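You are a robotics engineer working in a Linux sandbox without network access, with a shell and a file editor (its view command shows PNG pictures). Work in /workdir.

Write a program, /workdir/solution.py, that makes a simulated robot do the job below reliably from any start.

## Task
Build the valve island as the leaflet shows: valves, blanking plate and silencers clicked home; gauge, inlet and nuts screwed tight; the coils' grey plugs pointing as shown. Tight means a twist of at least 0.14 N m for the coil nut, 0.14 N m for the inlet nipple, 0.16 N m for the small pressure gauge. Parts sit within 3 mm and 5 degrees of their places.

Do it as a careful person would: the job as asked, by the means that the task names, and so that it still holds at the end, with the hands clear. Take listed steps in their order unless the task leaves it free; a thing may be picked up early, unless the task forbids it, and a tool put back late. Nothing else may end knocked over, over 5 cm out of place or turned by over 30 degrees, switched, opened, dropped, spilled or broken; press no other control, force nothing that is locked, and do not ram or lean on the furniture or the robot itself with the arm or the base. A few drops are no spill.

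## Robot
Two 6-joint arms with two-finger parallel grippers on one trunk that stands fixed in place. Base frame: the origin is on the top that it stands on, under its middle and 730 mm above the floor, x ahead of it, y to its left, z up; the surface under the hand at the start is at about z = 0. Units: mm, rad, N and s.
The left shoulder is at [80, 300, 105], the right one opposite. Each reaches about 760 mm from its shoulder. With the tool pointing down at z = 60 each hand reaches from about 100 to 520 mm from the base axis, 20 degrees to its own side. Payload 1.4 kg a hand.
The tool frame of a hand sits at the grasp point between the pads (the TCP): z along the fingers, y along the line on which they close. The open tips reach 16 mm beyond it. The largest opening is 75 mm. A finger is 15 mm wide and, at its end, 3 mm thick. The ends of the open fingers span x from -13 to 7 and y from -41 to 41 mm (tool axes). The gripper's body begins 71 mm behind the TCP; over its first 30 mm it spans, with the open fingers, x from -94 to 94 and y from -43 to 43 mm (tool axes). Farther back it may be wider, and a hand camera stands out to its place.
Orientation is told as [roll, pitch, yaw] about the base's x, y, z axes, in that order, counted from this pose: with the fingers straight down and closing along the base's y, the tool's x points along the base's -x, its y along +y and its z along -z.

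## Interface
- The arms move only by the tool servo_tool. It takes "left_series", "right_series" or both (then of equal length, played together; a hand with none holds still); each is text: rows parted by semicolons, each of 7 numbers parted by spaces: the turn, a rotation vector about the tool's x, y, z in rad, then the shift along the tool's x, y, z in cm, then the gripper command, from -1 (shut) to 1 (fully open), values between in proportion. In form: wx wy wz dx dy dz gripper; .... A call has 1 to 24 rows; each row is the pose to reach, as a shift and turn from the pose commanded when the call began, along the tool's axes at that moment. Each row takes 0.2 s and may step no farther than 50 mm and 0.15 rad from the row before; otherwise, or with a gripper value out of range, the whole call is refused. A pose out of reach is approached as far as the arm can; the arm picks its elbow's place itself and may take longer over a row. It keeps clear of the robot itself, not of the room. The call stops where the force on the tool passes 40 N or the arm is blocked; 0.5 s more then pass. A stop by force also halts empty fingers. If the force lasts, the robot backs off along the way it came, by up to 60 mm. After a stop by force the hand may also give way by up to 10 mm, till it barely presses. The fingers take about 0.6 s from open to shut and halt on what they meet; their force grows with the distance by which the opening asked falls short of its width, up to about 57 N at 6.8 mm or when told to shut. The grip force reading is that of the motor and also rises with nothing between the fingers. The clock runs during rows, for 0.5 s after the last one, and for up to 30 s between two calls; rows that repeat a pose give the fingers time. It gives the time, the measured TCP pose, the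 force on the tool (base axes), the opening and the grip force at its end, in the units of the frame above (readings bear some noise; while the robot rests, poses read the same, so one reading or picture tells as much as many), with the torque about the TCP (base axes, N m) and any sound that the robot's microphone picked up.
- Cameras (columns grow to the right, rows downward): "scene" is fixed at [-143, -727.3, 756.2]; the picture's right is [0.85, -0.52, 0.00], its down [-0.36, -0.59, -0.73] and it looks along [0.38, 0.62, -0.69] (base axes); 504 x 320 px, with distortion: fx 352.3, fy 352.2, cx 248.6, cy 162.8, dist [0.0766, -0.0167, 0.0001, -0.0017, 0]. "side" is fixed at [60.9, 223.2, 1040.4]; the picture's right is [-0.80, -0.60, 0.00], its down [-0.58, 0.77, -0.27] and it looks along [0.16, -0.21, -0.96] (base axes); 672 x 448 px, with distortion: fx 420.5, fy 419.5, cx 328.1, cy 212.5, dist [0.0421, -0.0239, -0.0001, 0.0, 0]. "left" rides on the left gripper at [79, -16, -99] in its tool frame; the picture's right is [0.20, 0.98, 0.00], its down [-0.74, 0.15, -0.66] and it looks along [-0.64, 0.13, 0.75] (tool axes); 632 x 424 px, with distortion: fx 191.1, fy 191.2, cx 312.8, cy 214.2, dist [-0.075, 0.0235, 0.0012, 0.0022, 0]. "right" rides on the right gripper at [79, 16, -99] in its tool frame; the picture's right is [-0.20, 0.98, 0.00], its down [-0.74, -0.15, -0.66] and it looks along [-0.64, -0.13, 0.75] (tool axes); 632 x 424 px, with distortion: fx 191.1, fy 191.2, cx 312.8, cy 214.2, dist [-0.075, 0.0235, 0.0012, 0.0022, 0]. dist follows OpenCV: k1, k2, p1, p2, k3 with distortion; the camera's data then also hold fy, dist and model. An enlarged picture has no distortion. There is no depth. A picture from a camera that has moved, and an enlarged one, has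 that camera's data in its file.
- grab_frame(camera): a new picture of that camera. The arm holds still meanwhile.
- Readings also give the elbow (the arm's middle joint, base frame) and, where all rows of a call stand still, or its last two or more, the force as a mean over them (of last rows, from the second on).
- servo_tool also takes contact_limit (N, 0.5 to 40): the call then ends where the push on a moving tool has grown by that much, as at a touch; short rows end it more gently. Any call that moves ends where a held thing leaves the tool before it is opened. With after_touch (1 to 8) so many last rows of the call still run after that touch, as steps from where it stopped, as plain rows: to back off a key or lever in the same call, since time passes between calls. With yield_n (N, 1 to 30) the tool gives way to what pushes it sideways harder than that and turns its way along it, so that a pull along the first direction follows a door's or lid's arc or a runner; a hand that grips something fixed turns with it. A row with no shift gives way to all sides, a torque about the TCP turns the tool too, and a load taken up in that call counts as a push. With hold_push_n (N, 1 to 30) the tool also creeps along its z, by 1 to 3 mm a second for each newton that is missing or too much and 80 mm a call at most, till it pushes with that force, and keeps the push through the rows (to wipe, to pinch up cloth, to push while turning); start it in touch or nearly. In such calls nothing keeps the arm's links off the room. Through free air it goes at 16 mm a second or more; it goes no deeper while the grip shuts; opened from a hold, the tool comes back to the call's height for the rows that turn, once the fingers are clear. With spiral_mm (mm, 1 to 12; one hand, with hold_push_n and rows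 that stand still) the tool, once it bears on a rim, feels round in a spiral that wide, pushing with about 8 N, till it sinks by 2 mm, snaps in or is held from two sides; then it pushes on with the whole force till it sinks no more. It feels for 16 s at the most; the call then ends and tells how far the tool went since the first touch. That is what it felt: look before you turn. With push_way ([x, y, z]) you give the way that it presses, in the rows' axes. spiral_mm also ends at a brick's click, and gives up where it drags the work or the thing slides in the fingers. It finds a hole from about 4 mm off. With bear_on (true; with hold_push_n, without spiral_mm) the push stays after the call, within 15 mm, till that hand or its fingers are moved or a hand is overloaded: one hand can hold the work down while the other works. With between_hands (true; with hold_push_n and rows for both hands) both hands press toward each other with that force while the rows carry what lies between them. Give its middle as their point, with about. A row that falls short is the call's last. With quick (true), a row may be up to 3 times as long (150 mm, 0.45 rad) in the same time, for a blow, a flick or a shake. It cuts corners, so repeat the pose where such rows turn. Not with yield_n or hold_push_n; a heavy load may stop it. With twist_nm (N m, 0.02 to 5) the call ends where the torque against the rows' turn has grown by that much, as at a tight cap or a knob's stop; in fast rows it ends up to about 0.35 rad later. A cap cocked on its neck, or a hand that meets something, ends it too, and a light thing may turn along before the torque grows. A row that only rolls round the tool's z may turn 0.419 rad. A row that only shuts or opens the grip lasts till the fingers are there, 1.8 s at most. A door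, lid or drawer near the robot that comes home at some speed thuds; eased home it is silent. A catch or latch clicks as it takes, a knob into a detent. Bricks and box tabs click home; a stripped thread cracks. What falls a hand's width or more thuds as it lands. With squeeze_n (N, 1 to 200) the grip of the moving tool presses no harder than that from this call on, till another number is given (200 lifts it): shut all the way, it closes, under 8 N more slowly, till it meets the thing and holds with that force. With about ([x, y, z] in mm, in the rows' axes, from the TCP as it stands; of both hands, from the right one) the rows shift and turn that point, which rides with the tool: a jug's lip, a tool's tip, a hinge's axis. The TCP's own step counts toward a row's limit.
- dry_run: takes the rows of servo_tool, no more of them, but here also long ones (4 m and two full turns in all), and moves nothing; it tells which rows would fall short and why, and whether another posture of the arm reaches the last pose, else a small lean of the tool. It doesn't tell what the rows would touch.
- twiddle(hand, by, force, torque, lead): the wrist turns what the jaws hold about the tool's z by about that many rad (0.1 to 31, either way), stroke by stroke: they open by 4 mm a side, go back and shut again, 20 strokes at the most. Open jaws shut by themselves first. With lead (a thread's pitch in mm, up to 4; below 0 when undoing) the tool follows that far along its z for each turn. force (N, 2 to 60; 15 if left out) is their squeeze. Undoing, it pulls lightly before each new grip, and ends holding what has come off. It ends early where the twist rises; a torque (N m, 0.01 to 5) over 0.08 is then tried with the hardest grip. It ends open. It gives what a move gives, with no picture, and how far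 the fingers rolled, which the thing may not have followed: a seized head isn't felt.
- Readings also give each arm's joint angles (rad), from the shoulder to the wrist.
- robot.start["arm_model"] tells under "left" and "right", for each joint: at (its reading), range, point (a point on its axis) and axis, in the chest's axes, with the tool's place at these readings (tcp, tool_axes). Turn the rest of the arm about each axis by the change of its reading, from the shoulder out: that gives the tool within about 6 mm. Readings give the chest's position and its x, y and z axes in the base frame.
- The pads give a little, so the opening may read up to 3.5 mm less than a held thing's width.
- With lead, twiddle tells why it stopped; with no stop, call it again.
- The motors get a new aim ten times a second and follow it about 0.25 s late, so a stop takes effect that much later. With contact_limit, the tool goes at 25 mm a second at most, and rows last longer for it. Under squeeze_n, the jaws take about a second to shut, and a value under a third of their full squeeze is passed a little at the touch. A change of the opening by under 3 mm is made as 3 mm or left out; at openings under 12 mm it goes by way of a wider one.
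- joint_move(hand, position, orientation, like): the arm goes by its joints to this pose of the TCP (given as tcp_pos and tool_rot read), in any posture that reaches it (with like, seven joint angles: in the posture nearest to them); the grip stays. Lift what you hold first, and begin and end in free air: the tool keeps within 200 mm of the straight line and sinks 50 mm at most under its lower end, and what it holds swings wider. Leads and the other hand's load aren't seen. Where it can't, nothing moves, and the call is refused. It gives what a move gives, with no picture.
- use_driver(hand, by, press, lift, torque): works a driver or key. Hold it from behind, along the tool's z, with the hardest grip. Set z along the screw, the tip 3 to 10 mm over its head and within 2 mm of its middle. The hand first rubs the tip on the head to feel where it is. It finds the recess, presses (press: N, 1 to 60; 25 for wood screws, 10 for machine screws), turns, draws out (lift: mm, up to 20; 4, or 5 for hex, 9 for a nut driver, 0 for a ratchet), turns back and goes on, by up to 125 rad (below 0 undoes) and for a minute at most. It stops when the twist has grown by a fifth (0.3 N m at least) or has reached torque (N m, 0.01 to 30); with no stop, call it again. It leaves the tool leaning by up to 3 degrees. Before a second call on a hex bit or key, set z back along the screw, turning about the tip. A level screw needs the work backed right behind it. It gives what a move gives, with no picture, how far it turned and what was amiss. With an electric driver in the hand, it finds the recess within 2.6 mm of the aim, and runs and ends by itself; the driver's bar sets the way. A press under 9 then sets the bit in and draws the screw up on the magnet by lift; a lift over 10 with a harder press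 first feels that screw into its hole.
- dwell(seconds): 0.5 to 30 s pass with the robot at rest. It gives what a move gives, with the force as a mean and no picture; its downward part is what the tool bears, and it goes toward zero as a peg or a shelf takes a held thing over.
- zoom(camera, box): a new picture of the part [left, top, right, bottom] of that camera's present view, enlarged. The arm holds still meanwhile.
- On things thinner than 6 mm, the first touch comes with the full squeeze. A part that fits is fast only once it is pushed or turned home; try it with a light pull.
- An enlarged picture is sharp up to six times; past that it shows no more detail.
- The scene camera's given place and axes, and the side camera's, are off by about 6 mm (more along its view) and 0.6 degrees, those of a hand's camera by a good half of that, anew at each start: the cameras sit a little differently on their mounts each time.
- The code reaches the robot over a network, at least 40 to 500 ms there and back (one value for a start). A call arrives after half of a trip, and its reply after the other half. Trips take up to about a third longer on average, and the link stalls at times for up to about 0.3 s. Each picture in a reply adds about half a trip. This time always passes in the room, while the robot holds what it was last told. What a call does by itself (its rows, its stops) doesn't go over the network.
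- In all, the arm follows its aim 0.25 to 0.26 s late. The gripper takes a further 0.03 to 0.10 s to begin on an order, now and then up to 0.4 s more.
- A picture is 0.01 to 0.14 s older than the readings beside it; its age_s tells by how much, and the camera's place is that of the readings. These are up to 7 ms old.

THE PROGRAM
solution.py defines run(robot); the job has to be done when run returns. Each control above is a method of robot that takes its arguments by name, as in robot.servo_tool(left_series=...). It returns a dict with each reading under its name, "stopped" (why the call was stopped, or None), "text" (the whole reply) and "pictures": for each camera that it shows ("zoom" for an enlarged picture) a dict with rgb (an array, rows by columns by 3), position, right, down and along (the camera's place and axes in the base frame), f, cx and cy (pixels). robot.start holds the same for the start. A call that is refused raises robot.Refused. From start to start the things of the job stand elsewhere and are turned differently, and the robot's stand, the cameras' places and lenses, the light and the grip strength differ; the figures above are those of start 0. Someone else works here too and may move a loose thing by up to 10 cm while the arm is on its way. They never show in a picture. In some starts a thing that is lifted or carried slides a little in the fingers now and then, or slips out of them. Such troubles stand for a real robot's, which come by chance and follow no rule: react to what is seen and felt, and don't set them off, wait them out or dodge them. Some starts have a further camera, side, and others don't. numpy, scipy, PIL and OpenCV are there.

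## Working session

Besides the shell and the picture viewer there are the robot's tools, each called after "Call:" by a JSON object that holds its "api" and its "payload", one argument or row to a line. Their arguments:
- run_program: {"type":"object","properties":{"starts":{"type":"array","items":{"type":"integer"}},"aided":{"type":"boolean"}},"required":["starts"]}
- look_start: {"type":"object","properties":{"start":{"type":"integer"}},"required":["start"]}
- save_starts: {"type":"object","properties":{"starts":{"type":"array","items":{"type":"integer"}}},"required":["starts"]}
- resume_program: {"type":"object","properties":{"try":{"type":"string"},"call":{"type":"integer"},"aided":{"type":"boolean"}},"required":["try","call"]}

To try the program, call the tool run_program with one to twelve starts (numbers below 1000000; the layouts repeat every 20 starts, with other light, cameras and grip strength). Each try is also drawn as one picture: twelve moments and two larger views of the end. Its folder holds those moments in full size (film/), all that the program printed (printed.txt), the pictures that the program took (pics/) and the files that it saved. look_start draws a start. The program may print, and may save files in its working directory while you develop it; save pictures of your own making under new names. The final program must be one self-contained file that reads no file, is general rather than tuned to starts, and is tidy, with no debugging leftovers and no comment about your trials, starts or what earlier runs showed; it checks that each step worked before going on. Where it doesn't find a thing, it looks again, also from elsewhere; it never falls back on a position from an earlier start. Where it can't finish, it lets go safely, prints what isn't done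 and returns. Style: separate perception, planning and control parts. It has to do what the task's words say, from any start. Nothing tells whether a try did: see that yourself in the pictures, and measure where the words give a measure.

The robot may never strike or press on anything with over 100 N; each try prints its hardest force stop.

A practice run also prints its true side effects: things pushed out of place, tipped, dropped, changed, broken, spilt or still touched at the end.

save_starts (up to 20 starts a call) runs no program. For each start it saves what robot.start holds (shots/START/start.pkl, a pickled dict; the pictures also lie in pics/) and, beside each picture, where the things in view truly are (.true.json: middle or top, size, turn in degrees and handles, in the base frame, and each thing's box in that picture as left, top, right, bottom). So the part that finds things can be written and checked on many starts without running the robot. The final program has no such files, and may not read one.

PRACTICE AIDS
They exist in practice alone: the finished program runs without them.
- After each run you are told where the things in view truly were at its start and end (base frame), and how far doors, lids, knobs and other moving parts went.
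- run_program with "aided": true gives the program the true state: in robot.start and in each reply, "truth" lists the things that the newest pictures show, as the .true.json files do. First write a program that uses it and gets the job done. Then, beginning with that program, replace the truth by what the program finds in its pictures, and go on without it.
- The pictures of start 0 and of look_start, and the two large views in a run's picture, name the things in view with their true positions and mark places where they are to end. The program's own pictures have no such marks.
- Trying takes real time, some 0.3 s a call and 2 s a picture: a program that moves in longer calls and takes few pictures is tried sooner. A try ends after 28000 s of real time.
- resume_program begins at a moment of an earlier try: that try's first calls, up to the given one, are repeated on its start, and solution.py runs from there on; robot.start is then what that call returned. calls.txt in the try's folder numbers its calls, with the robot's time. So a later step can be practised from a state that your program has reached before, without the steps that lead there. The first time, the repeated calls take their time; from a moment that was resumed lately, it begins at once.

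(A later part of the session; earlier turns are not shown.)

Call:
{"api": "run_program", "payload": {
  "starts": [108,109,110,111,112,113],
  "aided": false
}}

```text
start 108: the program ran to its end; ended at 2133 s after 1095 calls; force stops 0; side effects: none; picture: runs/045_start108/film.png
truly, at the start (base frame, mm): valve manifold middle [334.0, -33.0, 20.0], turned -3.0 degrees; solenoid coil middle [464.0, 408.0, 23.0], turned -125.0 degrees; solenoid coil middle [348.0, 414.0, 23.0], turned -45.0 degrees; solenoid coil middle [394.0, 228.0, 23.0], turned -175.0 degrees; blue valve middle [296.0, 195.0, 22.0], turned -139.0 degrees; coil nut middle [326.0, -176.0, 11.0], turned 149.0 degrees; red valve middle [259.0, 383.0, 22.0], turned 148.0 degrees; coil nut middle [272.0, -272.0, 15.0], turned 1.0 degrees; green valve middle [290.0, 288.0, 22.0], turned 128.0 degrees; coil nut middle [365.0, -297.0, 15.0], turned -112.0 degrees; blanking plate middle [356.0, -423.0, 17.0], turned -161.0 degrees; silencer middle [445.0, -292.0, 17.0], turned 174.0 degrees; silencer middle [541.0, -418.0, 8.0], turned -20.0 degrees; inlet nipple middle [503.0, -232.0, 10.0], turned -157.0 degrees; small pressure gauge middle [473.0, -191.0, 27.0], turned -6.0 degrees; valve board middle [367.0, 299.0, 10.0], turned -88.0 degrees
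truly, at the end (base frame, mm): valve manifold middle [240.0, -26.0, 20.0], turned -35.0 degrees; solenoid coil middle [294.0, -37.0, 76.0], turned -36.0 degrees; solenoid coil middle [191.0, 35.0, 76.0], turned -35.0 degrees; solenoid coil middle [225.0, 11.0, 76.0], turned -35.0 degrees; blue valve middle [179.0, 17.0, 66.0], turned -35.0 degrees; coil nut middle [290.0, -44.0, 96.0], turned 169.0 degrees; red valve middle [213.0, -7.0, 66.0], turned -36.0 degrees; coil nut middle [187.0, 29.0, 96.0], turned 156.0 degrees; green valve middle [281.0, -55.0, 66.0], turned -36.0 degrees; coil nut middle [221.0, 5.0, 96.0], turned -90.0 degrees; blanking plate middle [247.0, -31.0, 40.0], turned 145.0 degrees; silencer middle [300.0, -94.0, 45.0], turned -157.0 degrees; silencer middle [324.0, -60.0, 45.0], turned 67.0 degrees; inlet nipple middle [341.0, -98.0, 45.0], turned -126.0 degrees; small pressure gauge middle [140.0, 45.0, 42.0], turned 9.0 degrees; valve board middle [367.0, 299.0, 10.0], turned -88.0 degrees
The valve island is built.

start 109: the program ran to its end; ended at 2603 s after 1329 calls; force stops 0; side effects: none; picture: runs/045_start109/film.png
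truly, at the start (base frame, mm): valve manifold middle [303.0, 49.0, 20.0], turned 1.0 degrees; solenoid coil middle [378.0, 336.0, 23.0], turned 41.0 degrees; solenoid coil middle [501.0, 419.0, 16.0], turned -95.0 degrees; solenoid coil middle [458.0, 233.0, 23.0], turned -121.0 degrees; blue valve middle [276.0, 246.0, 22.0], turned 129.0 degrees; coil nut middle [258.0, -241.0, 15.0], turned -82.0 degrees; red valve middle [282.0, 407.0, 22.0], turned 9.0 degrees; coil nut middle [327.0, -173.0, 11.0], turned -27.0 degrees; green valve middle [311.0, 312.0, 43.0], turned -88.0 degrees; coil nut middle [490.0, -407.0, 15.0], turned 67.0 degrees; blanking plate middle [329.0, -356.0, 17.0], turned -91.0 degrees; silencer middle [509.0, -293.0, 8.0], turned 14.0 degrees; silencer middle [417.0, -195.0, 17.0], turned -116.0 degrees; inlet nipple middle [377.0, -211.0, 19.0], turned 83.0 degrees; small pressure gauge middle [387.0, -342.0, 24.0], turned 18.0 degrees; valve board middle [356.0, 314.0, 10.0], turned -88.0 degrees
truly, at the end (base frame, mm): valve manifold middle [257.0, -14.0, 20.0], turned -31.0 degrees; solenoid coil middle [204.0, 43.0, 76.0], turned -30.0 degrees; solenoid coil middle [312.0, -21.0, 76.0], turned -30.0 degrees; solenoid coil middle [240.0, 21.0, 76.0], turned -32.0 degrees; blue valve middle [192.0, 24.0, 66.0], turned -31.0 degrees; coil nut middle [200.0, 36.0, 96.0], turned -32.0 degrees; red valve middle [229.0, 2.0, 66.0], turned -31.0 degrees; coil nut middle [308.0, -28.0, 96.0], turned 64.0 degrees; green valve middle [301.0, -40.0, 65.0], turned -32.0 degrees; coil nut middle [236.0, 14.0, 96.0], turned -87.0 degrees; blanking plate middle [265.0, -19.0, 40.0], turned -31.0 degrees; silencer middle [322.0, -77.0, 45.0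], turned -74.0 degrees; silencer middle [343.0, -41.0, 45.0], turned 49.0 degrees; inlet nipple middle [364.0, -78.0, 45.0], turned 119.0 degrees; small pressure gauge middle [152.0, 48.0, 42.0], turned 161.0 degrees; valve board middle [356.0, 314.0, 10.0], turned -88.0 degrees
inlet nipple: the right arm was stopped: stopped in row 7 (right hand): the held thing left the tool; the commanded pose is now the measured one
inlet nipple: the right arm was stopped: stopped in row 15 (right hand): the held thing left the tool; the commanded pose is now the measured one
silencer: the silencer is not where it was
coil: the coil lies otherwise than thought
coil: the grasp doesn't suit the coil as it lies
coil: the coil is not where it was
The valve island is built.

start 110: the program ran to its end; ended at 2980 s after 1666 calls; force stops 0; side effects: none; picture: runs/045_start110/film.png
truly, at the start (base frame, mm): valve manifold middle [232.0, 6.0, 20.0], turned 139.0 degrees; solenoid coil middle [404.0, 426.0, 23.0], turned -50.0 degrees; solenoid coil middle [361.0, 363.0, 23.0], turned -162.0 degrees; solenoid coil middle [443.0, 278.0, 23.0], turned 3.0 degrees; blue valve middle [247.0, 237.0, 22.0], turned 166.0 degrees; coil nut middle [252.0, -191.0, 10.0], turned -171.0 degrees; red valve middle [205.0, 434.0, 22.0], turned 90.0 degrees; coil nut middle [211.0, -161.0, 6.0], turned -68.0 degrees; green valve middle [273.0, 310.0, 43.0], turned -90.0 degrees; coil nut middle [339.0, -393.0, 15.0], turned -5.0 degrees; blanking plate middle [443.0, -260.0, 17.0], turned -124.0 degrees; silencer middle [450.0, -414.0, 17.0], turned 82.0 degrees; silencer middle [422.0, -208.0, 17.0], turned 172.0 degrees; inlet nipple middle [338.0, -235.0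, 19.0], turned -5.0 degrees; small pressure gauge middle [286.0, -390.0, 27.0], turned 174.0 degrees; valve board middle [318.0, 310.0, 10.0], turned -90.0 degrees
truly, at the end (base frame, mm): valve manifold middle [236.0, 21.0, 20.0], turned 144.0 degrees; solenoid coil middle [284.0, -42.0, 46.0], turned 143.0 degrees; solenoid coil middle [283.0, -39.0, 74.0], turned 146.0 degrees; solenoid coil middle [250.0, -17.0, 76.0], turned 145.0 degrees; blue valve middle [311.0, 43.0, 13.0], turned 86.0 degrees; coil nut middle [252.0, -191.0, 10.0], turned -171.0 degrees; red valve middle [263.0, 1.0, 66.0], turned 144.0 degrees; coil nut middle [211.0, -161.0, 6.0], turned -68.0 degrees; green valve middle [195.0, 51.0, 66.0], turned 144.0 degrees; coil nut middle [339.0, -393.0, 15.0], turned -5.0 degrees; blanking plate middle [228.0, 26.0, 40.0], turned -36.0 degrees; silencer middle [177.0, 89.0, 45.0], turned 59.0 degrees; silencer middle [152.0, 55.0, 45.0], turned 51.0 degrees; inlet nipple middle [135.0, 94.0, 45.0], turned 114.0 degrees; small pressure gauge middle [334.0, -51.0, 42.0], turned -12.0 degrees; fittings board middle [323.0, -324.0, 13.0], turned -84.0 degrees
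inlet nipple: the inlet nipple is not where it was
red valve: the manifold is not where it was
coil: the manifold is not where it was
coil: the coil is not where it was
coil: the coil is not where it was
coil: the coil lies otherwise than thought
coil: the coil lies otherwise than thought
coil: the grasp doesn't suit the coil as it lies
Not done: the coil can't be fitted. Still to be fitted: coil, coil nut, coil nut, coil nut.

start 111: the program ran to its end; ended at 2496 s after 1292 calls; force stops 0; side effects: none; picture: runs/045_start111/film.png
truly, at the start (base frame, mm): valve manifold middle [370.0, -76.0, 20.0], turned -173.0 degrees; solenoid coil middle [457.0, 316.0, 23.0], turned -13.0 degrees; solenoid coil middle [467.0, 213.0, 23.0], turned 2.0 degrees; solenoid coil middle [414.0, 158.0, 23.0], turned -19.0 degrees; blue valve middle [285.0, 143.0, 23.0], turned -90.0 degrees; coil nut middle [262.0, -225.0, 6.0], turned 30.0 degrees; red valve middle [267.0, 390.0, 22.0], turned 83.0 degrees; coil nut middle [285.0, -292.0, 15.0], turned -143.0 degrees; green valve middle [295.0, 226.0, 22.0], turned 101.0 degrees; coil nut middle [371.0, -392.0, 15.0], turned 151.0 degrees; blanking plate middle [490.0, -290.0, 17.0], turned -88.0 degrees; silencer middle [352.0, -474.0, 17.0], turned -60.0 degrees; silencer middle [379.0, -289.0, 17.0], turned -137.0 degrees; inlet nipple middle [499.0, -353.0, 19.0], turned -33.0 degrees; small pressure gauge middle [500.0, -483.0, 27.0], turned -29.0 degrees; valve board middle [365.0, 265.0, 10.0], turned -90.0 degrees
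truly, at the end (base frame, mm): valve manifold middle [217.0, 5.0, 20.0], turned 136.0 degrees; solenoid coil middle [165.0, 25.0, 76.0], turned 136.0 degrees; solenoid coil middle [255.0, -63.0, 76.0], turned 136.0 degrees; solenoid coil middle [225.0, -34.0, 76.0], turned 137.0 degrees; blue valve middle [271.0, -47.0, 66.0], turned 136.0 degrees; coil nut middle [261.0, -57.0, 96.0], turned 60.0 degrees; red valve middle [240.0, -18.0, 66.0], turned 136.0 degrees; coil nut middle [231.0, -28.0, 96.0], turned 21.0 degrees; green valve middle [180.0, 41.0, 66.0], turned 136.0 degrees; coil nut middle [170.0, 30.0, 96.0], turned -31.0 degrees; blanking plate middle [210.0, 11.0, 40.0], turned 136.0 degrees; silencer middle [168.0, 81.0, 45.0], turned 28.0 degrees; silencer middle [139.0, 51.0, 45.0], turned -67.0 degrees; inlet nipple middle [127.0, 91.0, 45.0], turned 166.0 degrees; small pressure gauge middle [305.0, -80.0, 42.0], turned -123.0 degrees; black plug middle [256.0, 429.0, 7.0], turned 90.0 degrees
coil: the coil lies otherwise than thought
coil: the left arm was stopped: stopped in row 6 (left hand): the held thing left the tool; the commanded pose is now the measured one
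coil: the coil lies otherwise than thought
coil: the coil lies otherwise than thought
coil: the coil is not where it was
coil: the left arm was stopped: stopped in row 6 (left hand): the held thing left the tool; the commanded pose is now the measured one
coil: the coil lies otherwise than thought
coil nut: the coil nut is not where it was
coil nut: the coil nut is not where it was
The valve island is built.

start 112: the program ran to its end; ended at 2499 s after 1223 calls; force stops 0; side effects: none; picture: runs/045_start112/film.png
truly, at the start (base frame, mm): valve manifold middle [317.0, -1.0, 20.0], turned 139.0 degrees; solenoid coil middle [506.0, 458.0, 12.0], turned -40.0 degrees; solenoid coil middle [413.0, 352.0, 23.0], turned -119.0 degrees; solenoid coil middle [425.0, 216.0, 23.0], turned -135.0 degrees; blue valve middle [342.0, 226.0, 22.0], turned 27.0 degrees; coil nut middle [316.0, -192.0, 15.0], turned -30.0 degrees; red valve middle [267.0, 410.0, 22.0], turned -14.0 degrees; coil nut middle [263.0, -231.0, 15.0], turned -52.0 degrees; green valve middle [334.0, 298.0, 22.0], turned -4.0 degrees; coil nut middle [414.0, -441.0, 11.0], turned -100.0 degrees; blanking plate middle [465.0, -204.0, 17.0], turned 21.0 degrees; silencer middle [411.0, -201.0, 17.0], turned -179.0 degrees; silencer middle [384.0, -277.0, 17.0], turned 63.0 degrees; inlet nipple middle [392.0, -340.0, 19.0], turned 165.0 degrees; small pressure gauge middle [463.0, -298.0, 27.0], turned -5.0 degrees; valve board middle [365.0, 315.0, 10.0], turned -90.0 degrees
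truly, at the end (base frame, mm): valve manifold middle [238.0, 22.0, 20.0], turned 147.0 degrees; solenoid coil middle [183.0, 31.0, 76.0], turned 146.0 degrees; solenoid coil middle [288.0, -37.0, 76.0], turned 145.0 degrees; solenoid coil middle [253.0, -15.0, 76.0], turned 146.0 degrees; blue valve middle [300.0, -19.0, 66.0], turned 147.0 degrees; coil nut middle [258.0, -8.0, 96.0], turned -23.0 degrees; red valve middle [265.0, 4.0, 66.0], turned 147.0 degrees; green valve middle [195.0, 49.0, 66.0], turned 147.0 degrees; coil nut middle [187.0, 38.0, 96.0], turned -14.0 degrees; blanking plate middle [230.0, 26.0, 40.0], turned 147.0 degrees; silencer middle [152.0, 52.0, 45.0], turned -58.0 degrees; silencer middle [175.0, 87.0, 45.0], turned 89.0 degrees; inlet nipple middle [134.0, 89.0, 45.0], turned 57.0 degrees; small pressure gauge middle [340.0, -45.0, 42.0], turned -178.0 degrees; fittings board middle [364.0, -308.0, 13.0], turned -92.0 degrees; valve board middle [365.0, 315.0, 10.0], turned -90.0 degrees
gauge: the gauge is not where it was
coil: the left arm was stopped: stopped in row 23 (left hand): the held thing left the tool; the commanded pose is now the measured one
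coil nut: the coil nut is not where it was
The valve island is built.

start 113: the program ran to its end; ended at 3215 s after 1743 calls; force stops 0; side effects: none; picture: runs/045_start113/film.png
truly, at the start (base frame, mm): valve manifold middle [224.0, -122.0, 20.0], turned 175.0 degrees; solenoid coil middle [381.0, 246.0, 23.0], turned -116.0 degrees; solenoid coil middle [357.0, 139.0, 23.0], turned -179.0 degrees; solenoid coil middle [316.0, 252.0, 23.0], turned 97.0 degrees; blue valve middle [249.0, 64.0, 22.0], turned -4.0 degrees; coil nut middle [161.0, -397.0, 15.0], turned -24.0 degrees; red valve middle [171.0, 209.0, 22.0], turned -147.0 degrees; coil nut middle [221.0, -368.0, 15.0], turned -152.0 degrees; green valve middle [235.0, 162.0, 43.0], turned -93.0 degrees; coil nut middle [384.0, -357.0, 15.0], turned 82.0 degrees; blanking plate middle [240.0, -581.0, 17.0], turned -158.0 degrees; silencer middle [302.0, -576.0, 17.0], turned -175.0 degrees; silencer middle [320.0, -315.0, 10.0], turned 176.0 degrees; inlet nipple middle [293.0, -488.0, 19.0], turned 169.0 degrees; small pressure gauge middle [374.0, -444.0, 27.0], turned -56.0 degrees; fittings board middle [264.0, -460.0, 13.0], turned -87.0 degrees
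truly, at the end (base frame, mm): valve manifold middle [243.0, -56.0, 20.0], turned -174.0 degrees; solenoid coil middle [319.0, -70.0, 76.0], turned -174.0 degrees; solenoid coil middle [278.0, -75.0, 76.0], turned -174.0 degrees; solenoid coil middle [194.0, -84.0, 76.0], turned -176.0 degrees; blue valve middle [317.0, -48.0, 66.0], turned -174.0 degrees; coil nut middle [237.0, -111.0, 12.0], turned 58.0 degrees; red valve middle [275.0, -53.0, 66.0], turned -174.0 degrees; coil nut middle [319.0, -62.0, 96.0], turned -119.0 degrees; green valve middle [192.0, -62.0, 66.0], turned -174.0 degrees; coil nut middle [277.0, -67.0, 96.0], turned -118.0 degrees; blanking plate middle [234.0, -57.0, 40.0], turned -174.0 degrees; silencer middle [153.0, -45.0, 45.0], turned 47.0 degrees; silencer middle [157.0, -87.0, 45.0], turned 163.0 degrees; inlet nipple middle [119.0, -70.0, 45.0], turned 36.0 degrees; small pressure gauge middle [364.0, -43.0, 42.0], turned 50.0 degrees; black hose middle [261.0, 347.0, 4.0]
red valve: the right arm was stopped: stopped in row 12 (right hand): the held thing left the tool; the commanded pose is now the measured one
red valve: the red valve is not where it was
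coil: the coil lies otherwise than thought
coil nut: the right arm was stopped: stopped in row 14 (right hand): the held thing left the tool; the commanded pose is now the measured one
Not done: the coil nut can't be fitted. Still to be fitted: coil nut.
```

```bash
cd /workdir; ls runs/045_start110 runs/045_start110/film; ls runs/045_start110/pics | wc -l; ls runs/045_start110/pics | head -20; cat runs/045_start110/printed.txt
```

```text
runs/045_start110:
calls.txt
film
film.png
pics
printed.txt
solution.py

runs/045_start110/film:
00_0s.png
01_51s.png
02_138s.png
03_222s.png
04_472s.png
05_733s.png
06_1010s.png
07_1247s.png
08_1699s.png
09_2090s.png
10_2708s.png
11_2980s.png
1142
000_left.json
000_left.png
000_right.json
000_right.png
000_scene.json
000_scene.png
000_side.json
000_side.png
006_zoom.json
006_zoom.png
008_zoom.json
008_zoom.png
011_zoom.json
011_zoom.png
013_zoom.json
013_zoom.png
015_zoom.json
015_zoom.png
020_zoom.json
020_zoom.png
inlet nipple: the inlet nipple is not where it was
red valve: the manifold is not where it was
coil: the manifold is not where it was
coil: the coil is not where it was
coil: the coil is not where it was
coil: the coil lies otherwise than thought
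coil: the coil lies otherwise than thought
coil: the grasp doesn't suit the coil as it lies
Not done: the coil can't be fitted. Still to be fitted: coil, coil nut, coil nut, coil nut.
```

View /workdir/runs/045_start110/film.png

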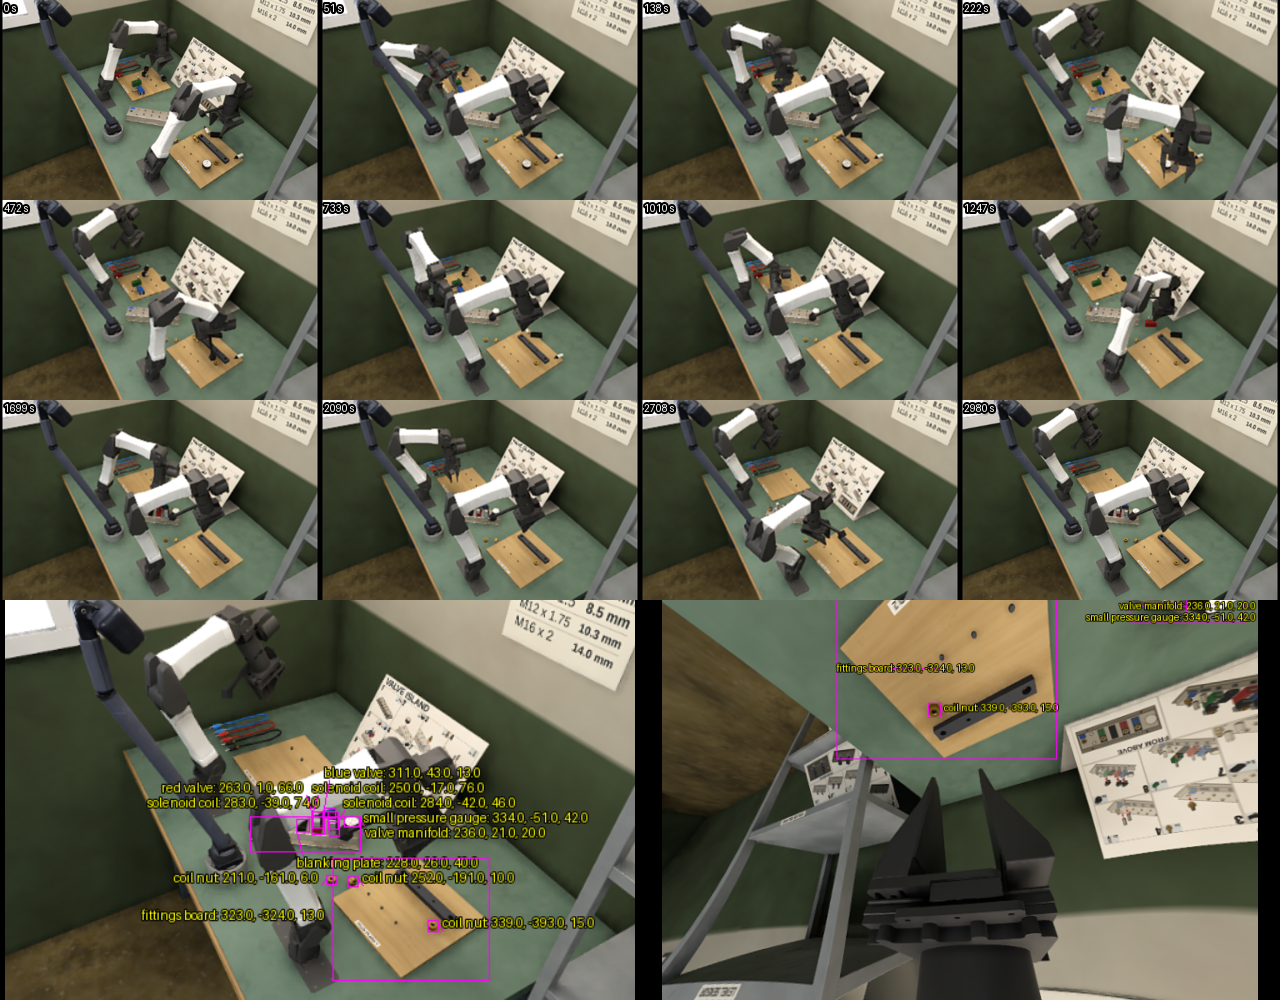

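View /workdir/runs/045_start113/film.png

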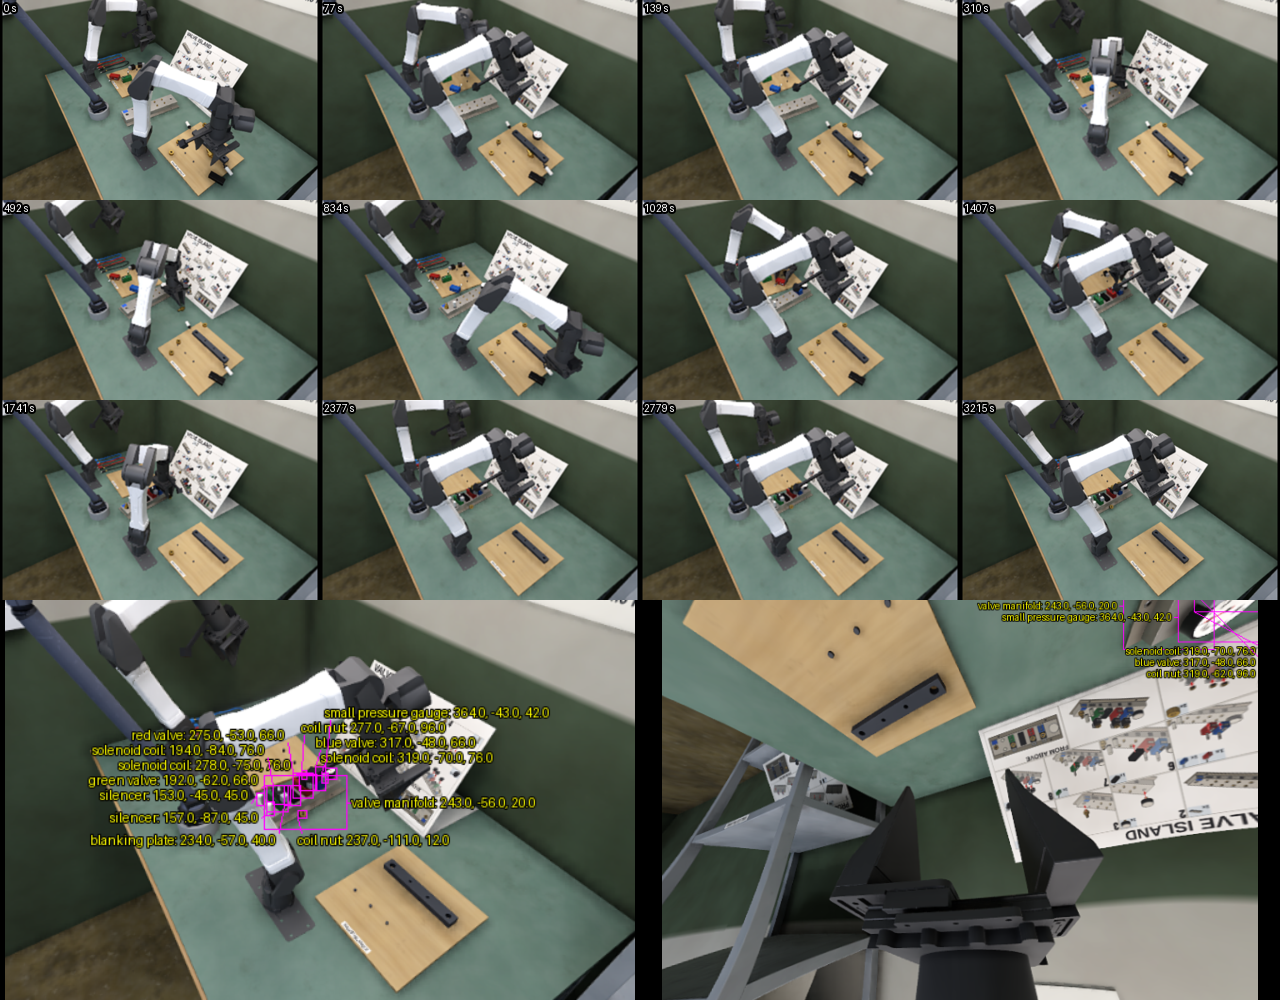

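```bash
cd /workdir && cat src/62_cell.py src/65_handling.py
```

```text
# ======================================================================================
# Control: both arms in the scene; looking round
# ======================================================================================

NEAR_BOX, WIDE_BOX = (130, 0, 490, 240), (66, 0, 566, 332)


class Cell:
    def __init__(self, robot):
        self.arms = [Arm(robot, "left"), Arm(robot, "right")]
        self.scene = Scene(self.arms)

    def other(self, arm):
        return self.arms[arm is self.arms[0]]

    def relief(self, arm, without=(), added=()):
        idle = self.other(arm)
        parked = (PARKED_ARM, on_table(*idle.foot[:2], idle.parking[0]))
        return Relief([*self.scene.obstacles(without), *added, parked])

    def reliefs(self, without=(), added=()):
        return {arm: self.relief(arm, without, added) for arm in self.arms}

    def park(self, arm):
        if norm(arm.aim - arm.parking) > 0.05:
            self.travel(arm, arm.parking, self.relief(arm))

    def go(self, arm, joints, relief, load=None):
        self.park(self.other(arm))
        self.travel(arm, joints, relief, load)

    def travel(self, arm, joints, relief, load=None):
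        path = None if joints is None else Route(arm, joints, relief, load).plan()
        if path is None:
            raise Setback("there is no free way")
        stopped = arm.follow(path, 35.0 if load is None else 20.0, hold=2)["stopped"]
        if stopped:
            raise Setback(f"the {arm.hand} arm was stopped: {stopped}")

    def photograph(self, arm, postures, targets, span):
        """Yields a picture of each target, from its posture."""
        relief = self.relief(arm)
        for index in tour(np.reshape(postures, (-1, 6)), arm.aim):
            with suppress(Setback):
                self.go(arm, postures[index], relief)
                yield arm.shoot(targets[index], span)

    def first_look(self, arm, aside):
        """Finds the camera on the hand; then pictures of the middle of the table and of the room."""
        def lookout(heading, out, height, lean, box):
            place = on_table(*arm.foot[:2], -arm.side * heading) @ shift(out, 0, height)
            arm.swing(arm.joints_for(place @ turn(Y, -lean) @ TOOL_DOWN), hold=2)
            return arm.shoot(box=box)

        arm.swing(folded(-0.2 * arm.side), hold=2)
        fingers = []
        for opening in (20, OPEN):
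            arm.set_opening(opening)
            fingers.insert(0, (arm.shoot(carry(arm.tool, [0, 0, -8]), 42), arm.gap))
        arm.mount = find_mount(fingers, arm.given_mount)
        pictures = [lookout(0.95 - aside, 215, 200, aside, NEAR_BOX),
                    lookout(0.7, 250, 230, 0.35 + aside, WIDE_BOX),
                    lookout(aside, 230, 230, 0.2, WIDE_BOX)]
        arm.swing(arm.parking)
        arm.gains = white_balance([arm.lens["rgb"], *(picture.rgb for picture in pictures)])
        for picture in pictures:
            picture.gains = arm.gains
        return pictures

    def find_room(self):
        """Finds the manifold and the furniture, roughly; returns the calibration begun with that."""
        scene = self.scene
        for arm in self.arms:
            arm.swing(arm.parking)
        for aside in (0.0, 0.15, -0.1):
            pictures = [self.first_look(arm, aside) for arm in self.arms]
            fits = [find_manifold(own[0]) for own in pictures]
            best = max(fits, key=lambda fit: fit.share)
            if best.share < 0.55:
                continue
            scene.manifold, calibration = Thing(MANIFOLD, levelled(best.place)), Calibration(self.arms)
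            for own, fit in zip(pictures, fits):
                if fit is best or (fit.share > 0.65 and MANIFOLD.apart(fit.place, best.place) < 90):
                    calibration.add(own[0], scene.manifold, fit)
            calibration.solve()
            if self.find_furniture([picture for own in pictures for picture in own[1:]]):
                return calibration, [picture for own in pictures for picture in own[1:]]
        raise Setback("the manifold and the boards are not in sight")

    def find_furniture(self, pictures):
        scene = self.scene
        for picture in pictures:
            picture.recalibrate()
        boards = [find_board(arm.side, [picture for picture in pictures if picture.arm is arm])
                  for arm in self.arms]
        if all(boards):
            scene.boards, scene.table = boards, find_table(boards, pictures)
            scene.leaflet = find_leaflet(pictures) or scene.leaflet
        return all(boards)

    def calibrate(self, arm, calibration):
        """Looks at the manifold from postures that differ as much as can be."""
        manifold, relief, postures, targets = self.scene.manifold, self.relief(arm), [], []
        for x, distance in grid_of([-60, 60], [200, 270]).reshape(-1, 2):
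            target = carry(manifold.place, [x, 0, TOP])
            found, _ = viewpoints(arm, target, distance, relief, (0.2, 0.5, 0.8))
            postures, targets = [*postures, *found], targets + [target] * len(found)
        chosen = spread_out(np.array(postures) * [2, 2, 2, 1.5, 1.5, 1], 10)
        for picture in self.photograph(arm, np.array(postures)[chosen], np.array(targets)[chosen], 90):
            fit = find_manifold(picture, manifold.place)
            if fit.share > 0.6:
                calibration.add(picture, manifold, fit)
                calibration.solve()

    def survey(self, arm, targets, views=2):
        """Wide pictures of places on the table, each from unlike sides."""
        relief, postures, aims = self.relief(arm), [], []
        for target in targets:
            found, sights = viewpoints(arm, target, 270, relief, (0.25, 0.5, 0.75))
            for bearing in RANDOM.random() * np.pi + circle_steps(views) if len(found) else ():
                wanted = unit(Z + 0.55 * turn(Z, bearing)[:3, 0])
                postures.append(found[(norm(sights - wanted) + 0.05 * np.abs(found[:, 5])).argmin()])
                aims.append(target)
        return list(self.photograph(arm, postures, aims, 125))

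    def survey_all(self):
        x, y, _ = np.mean([board.place[:3, 3] for board in self.scene.boards], 0)
        xs, outs = x + np.array([-85, 95]), np.array([100, 240, 380, 500])
        return [picture for arm in self.arms
                for picture in self.survey(arm, grid_of(xs, y + arm.side * outs, [10]).reshape(-1, 3))]

    def views_of(self, arm, point, distance, span, load=None):
        """Yields pictures of a point: from near where the arm is, then from elsewhere."""
        relief = self.relief(arm)
        postures, _ = viewpoints(arm, point, distance, relief, load=load)
        for index in spread_out(postures, 3, norm(postures - arm.aim).argmin()) if len(postures) else ():
            self.go(arm, postures[index], relief, load)
            yield arm.shoot(point, span)

    def find_manifold_again(self, arm, load=None):
        scene = self.scene
        for picture in self.views_of(arm, scene.manifold.centre, 240, 140, load):
            for near in (scene.manifold.place, None):
                fit = find_manifold(picture, near, scene.island)
                if fit.share > 0.6:
                    return scene.move_manifold(levelled(fit.place))
        raise Setback("the manifold is not in sight")

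    def search(self, spots=()):
        """Looks for missing parts round these spots, then everywhere."""
        for spot in spots:
            arm = min(self.arms, key=lambda arm: norm(arm.foot - spot))
            self.scene.update(self.survey(arm, [spot * [1, 1, 0] + 10 * Z], 5))
            if not self.scene.missing():
                return
        self.scene.update(self.survey_all())

    def explore(self):
        """Calibrates both arms and finds everything on the table."""
        scene = self.scene
        calibration, wide = self.find_room()
        for arm in self.arms:
            self.calibrate(arm, calibration)
        self.find_furniture(wide)
        pictures = self.survey_all()
        for picture, board in product(pictures + wide, scene.boards):
            fit = fit_edges(board.shape, board.place, [picture], (5, 3, 1.5, 0.8), information(8, 0.03))
            if fit.length > 400 and fit.share > 0.55:
                calibration.add(picture, board, fit)
        calibration.solve()
        for picture in pictures:
            picture.recalibrate()
        scene.update(pictures)
        scene.unexplored = []
# ======================================================================================
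# Control: sliding the manifold; picking parts up and setting them down
# ======================================================================================

SLIDING_FORCE, SLIDING_TORQUE, SLIDING_LIFT, SLIDING_LEVER = 5.0, 350.0, 8.0, 75.0


class Handler:
    def __init__(self, cell):
        self.cell, self.scene = cell, cell.scene

    def slide_manifold(self, slide):
        arm, manifold, relief = slide.arm, self.scene.manifold, self.cell.relief(slide.arm)
        arm.set_opening(OPEN)
        self.cell.go(arm, hover_over(arm, manifold.place @ slide.grasp, relief, LIFT, 10), relief)
        fit = self.scene.fit_island(arm.shoot(manifold.centre, 80))
        if fit.share > 0.6 and MANIFOLD.apart(fit.place, manifold.place) < 10:
            tools = fit.place @ inverse(slide.path[0]) @ slide.path @ slide.grasp
            arm.glide(moved(tools[0], 0.8 * LIFT * Z))
            arm.glide(tools[0])
            arm.set_opening(0, squeeze_n=200)
            if arm.gap > 0.9 * MANIFOLD_WIDTH:
                self.drag(arm, tools)
            self.scene.move_manifold(levelled(arm.tool @ inverse(slide.grasp)))
            self.release(arm, OPEN)
        self.cell.find_manifold_again(arm)

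    @staticmethod
    def drag(arm, tools):
        """Goes through the poses in a few stages, each led against the table's friction."""
        def remaining(tool):
            """The shift to the pose, and the turn as a way at the lever of the manifold's friction."""
            return np.r_[tool[:3, 3] - arm.tool[:3, 3], SLIDING_LEVER * yaw_of(tool @ inverse(arm.tool))]

        effort = 1.0
        for stage in np.array_split(tools[1:], 3) + [tools[-1:]]:
            way = remaining(stage[-1])
            way /= max(norm(way), 3)
            lead = arm.lead_for(arm.joints_for(stage[-1]), effort * SLIDING_FORCE * way[:3] + SLIDING_LIFT * Z,
                                effort * SLIDING_TORQUE * way[3] * Z)
            if arm.trace(stage, 8.0, lead)["stopped"]:
                return
            effort = np.clip(effort + remaining(stage[-1]) @ way / 20, 0.3, 2.5)

    def hover(self, move, place, least=LIFT):
        """Goes to over the grasp of the part at that pose, with the part or to take it."""
        arm, relief = move.arm, self.cell.relief(move.arm)
        if move.part.state != "held":
            arm.set_opening(opening_for(move.width, move.play))
        self.cell.go(arm, hover_over(arm, place @ move.grasp, relief, least, 9, move.load), relief, move.load)
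        arm.anchor()

    def look_closely(self, arm, part):
        """The part's pose as this hand sees it; a look-alike turn has to show from several sides."""
        span = 1.3 * part.shape.radius + 12
        picture = arm.shoot(part.centre, span)
        fit = self.scene.refit(part, [picture], 1.0 if part.confirmed else 0.02)
        if not certain(fit):
            raise Lost(part)
        if part.shape.apart(part.place, fit.place) < 20:
            return fit.place
        self.scene.lay(part, fit.place)
        pictures = [picture, *self.cell.views_of(arm, part.centre, 170, span)]
        self.scene.lay(part, self.scene.refit(part, pictures, 0.0).place)
        part.confirmed = True
        raise Setback(f"the {part.kind.name} lies otherwise than thought")

    def approach(self, move):
        """Opens the hand over the part; returns the pose at which to take it."""
        arm, part, planned = move.arm, move.part, move.part.place
        self.hover(move, planned)
        seen = self.look_closely(arm, part)
        self.scene.lay(part, seen)
        apart, tool = part.shape.apart(planned, part.place), part.shape.nearest(part.place, planned) @ move.grasp
        if apart > 14 or apart > 6 and np.isinf(
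                strain(arm, tool[None], np.array([move.width]), self.cell.relief(arm, [part]), play=move.play)[0]):
            raise Setback(f"the grasp doesn't suit the {part.kind.name} as it lies")
        return part.shape.nearest(levelled_part(part.kind, seen), planned)

    def close_on(self, move, place):
        """Goes down along the pads and shuts the fingers on the part at that pose."""
        arm, tool = move.arm, place @ move.grasp
        arm.glide(moved(tool, min(LIFT, arm.tool[2, 3] - tool[2, 3] - 3) * way_out(tool)))
        stopped = arm.glide(tool)["stopped"]
        if stopped:
            arm.rise(LIFT)
            raise Setback(f"the {arm.hand} arm was stopped: {stopped}")
        arm.set_opening(0, squeeze_n=200)
        if not -4 < arm.gap - move.width < 3.5:
            self.release(arm, opening_for(max(move.width, arm.gap), move.play))
            raise Lost(move.part)
        move.part.state, move.part.confirmed = "held", False

    def pick(self, move):
        arm, move.origin = move.arm, self.approach(move)
        self.close_on(move, move.origin)
        lifted = moved(move.origin @ move.grasp, LIFT * Z)
        arm.glide(lifted)
        if not move.holds:
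            raise Lost(move.part)
        if arm.tool[2, 3] < lifted[2, 3] - LIFT / 2:
            self.scene.lay(move.part, move.origin)
            self.release(arm, opening_for(move.width, move.play))
            raise Setback(f"the {move.part.kind.name} doesn't come up")

    def see_held(self, move, picture):
        """Measures how the part sits in the hand."""
        arm, part = move.arm, move.part
        part.place = arm.tool @ inverse(move.grasp)
        if not move.holds:
            raise Lost(part)
        fit = fit_held(part, arm.tool, picture, self.scene.around(part.centre, 100))
        if fit.share > 0.45:
            part.place, move.grasp = fit.place, inverse(fit.place) @ arm.tool

    def set_down(self, move):
        arm, part = move.arm, move.part
        self.hover(move, move.goal, 15)
        centre = carry(arm.tool @ inverse(move.grasp), part.shape.centre)
        self.see_held(move, arm.shoot(centre, 1.3 * part.shape.radius + 5))
        tool = move.goal @ move.grasp
        arm.glide(moved(tool, 12 * Z))
        for depth in (4, 8, 12):
            arm.glide(moved(tool, -depth * Z), 5.0)
            if arm.tool[2, 3] > tool[2, 3] - depth + 1.5:
                break
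        arm.glide(moved(tool, (arm.tool[2, 3] - tool[2, 3]) * Z), 5.0)
        self.scene.lay(part, move.rest)
        self.release(arm, opening_for(move.width, 2), opening_for(move.width, 2), opening_for(move.width, 5.5))

    @staticmethod
    def release(arm, *openings):
        """Opens, in steps where a part may have to settle between the fingers, and rises."""
        arm.relax()
        for opening in openings:
            arm.set_opening(opening)
        arm.rise(LIFT)

    def let_go(self, arm):
        """Lowers whatever the hand holds until it bears on something, and opens."""
        while arm.gap > 4 and arm.tool[2, 3] > TIP + 10:
            goal = moved(arm.tool, -10 * Z)
            arm.glide(goal, 5.0)
            if arm.tool[2, 3] > goal[2, 3] + 4:
                break
        self.release(arm, opening_for(arm.gap, 5))

    def recover(self, move, setback):
        """Puts a held part back where it came from, and looks for what is not where it was."""
        arm, part = move.arm, move.part
        lost = setback.thing if isinstance(setback, Lost) else None
        if part.state == "held":
            part.place = arm.tool @ inverse(move.grasp)
            arm.relax()
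            arm.rise(max(LIFT, move.seat.travel + 10 if move.seat else 0))
        if lost is self.scene.manifold:
            self.cell.find_manifold_again(arm, move.load)
        if part.state == "held" and move.holds:
            move.goal = move.rest = move.origin
            self.set_down(move)
        elif part.state == "held" or lost is part:
            self.scene.parts.remove(part)
            arm.set_opening(OPEN)
            self.cell.search([part.centre])
```

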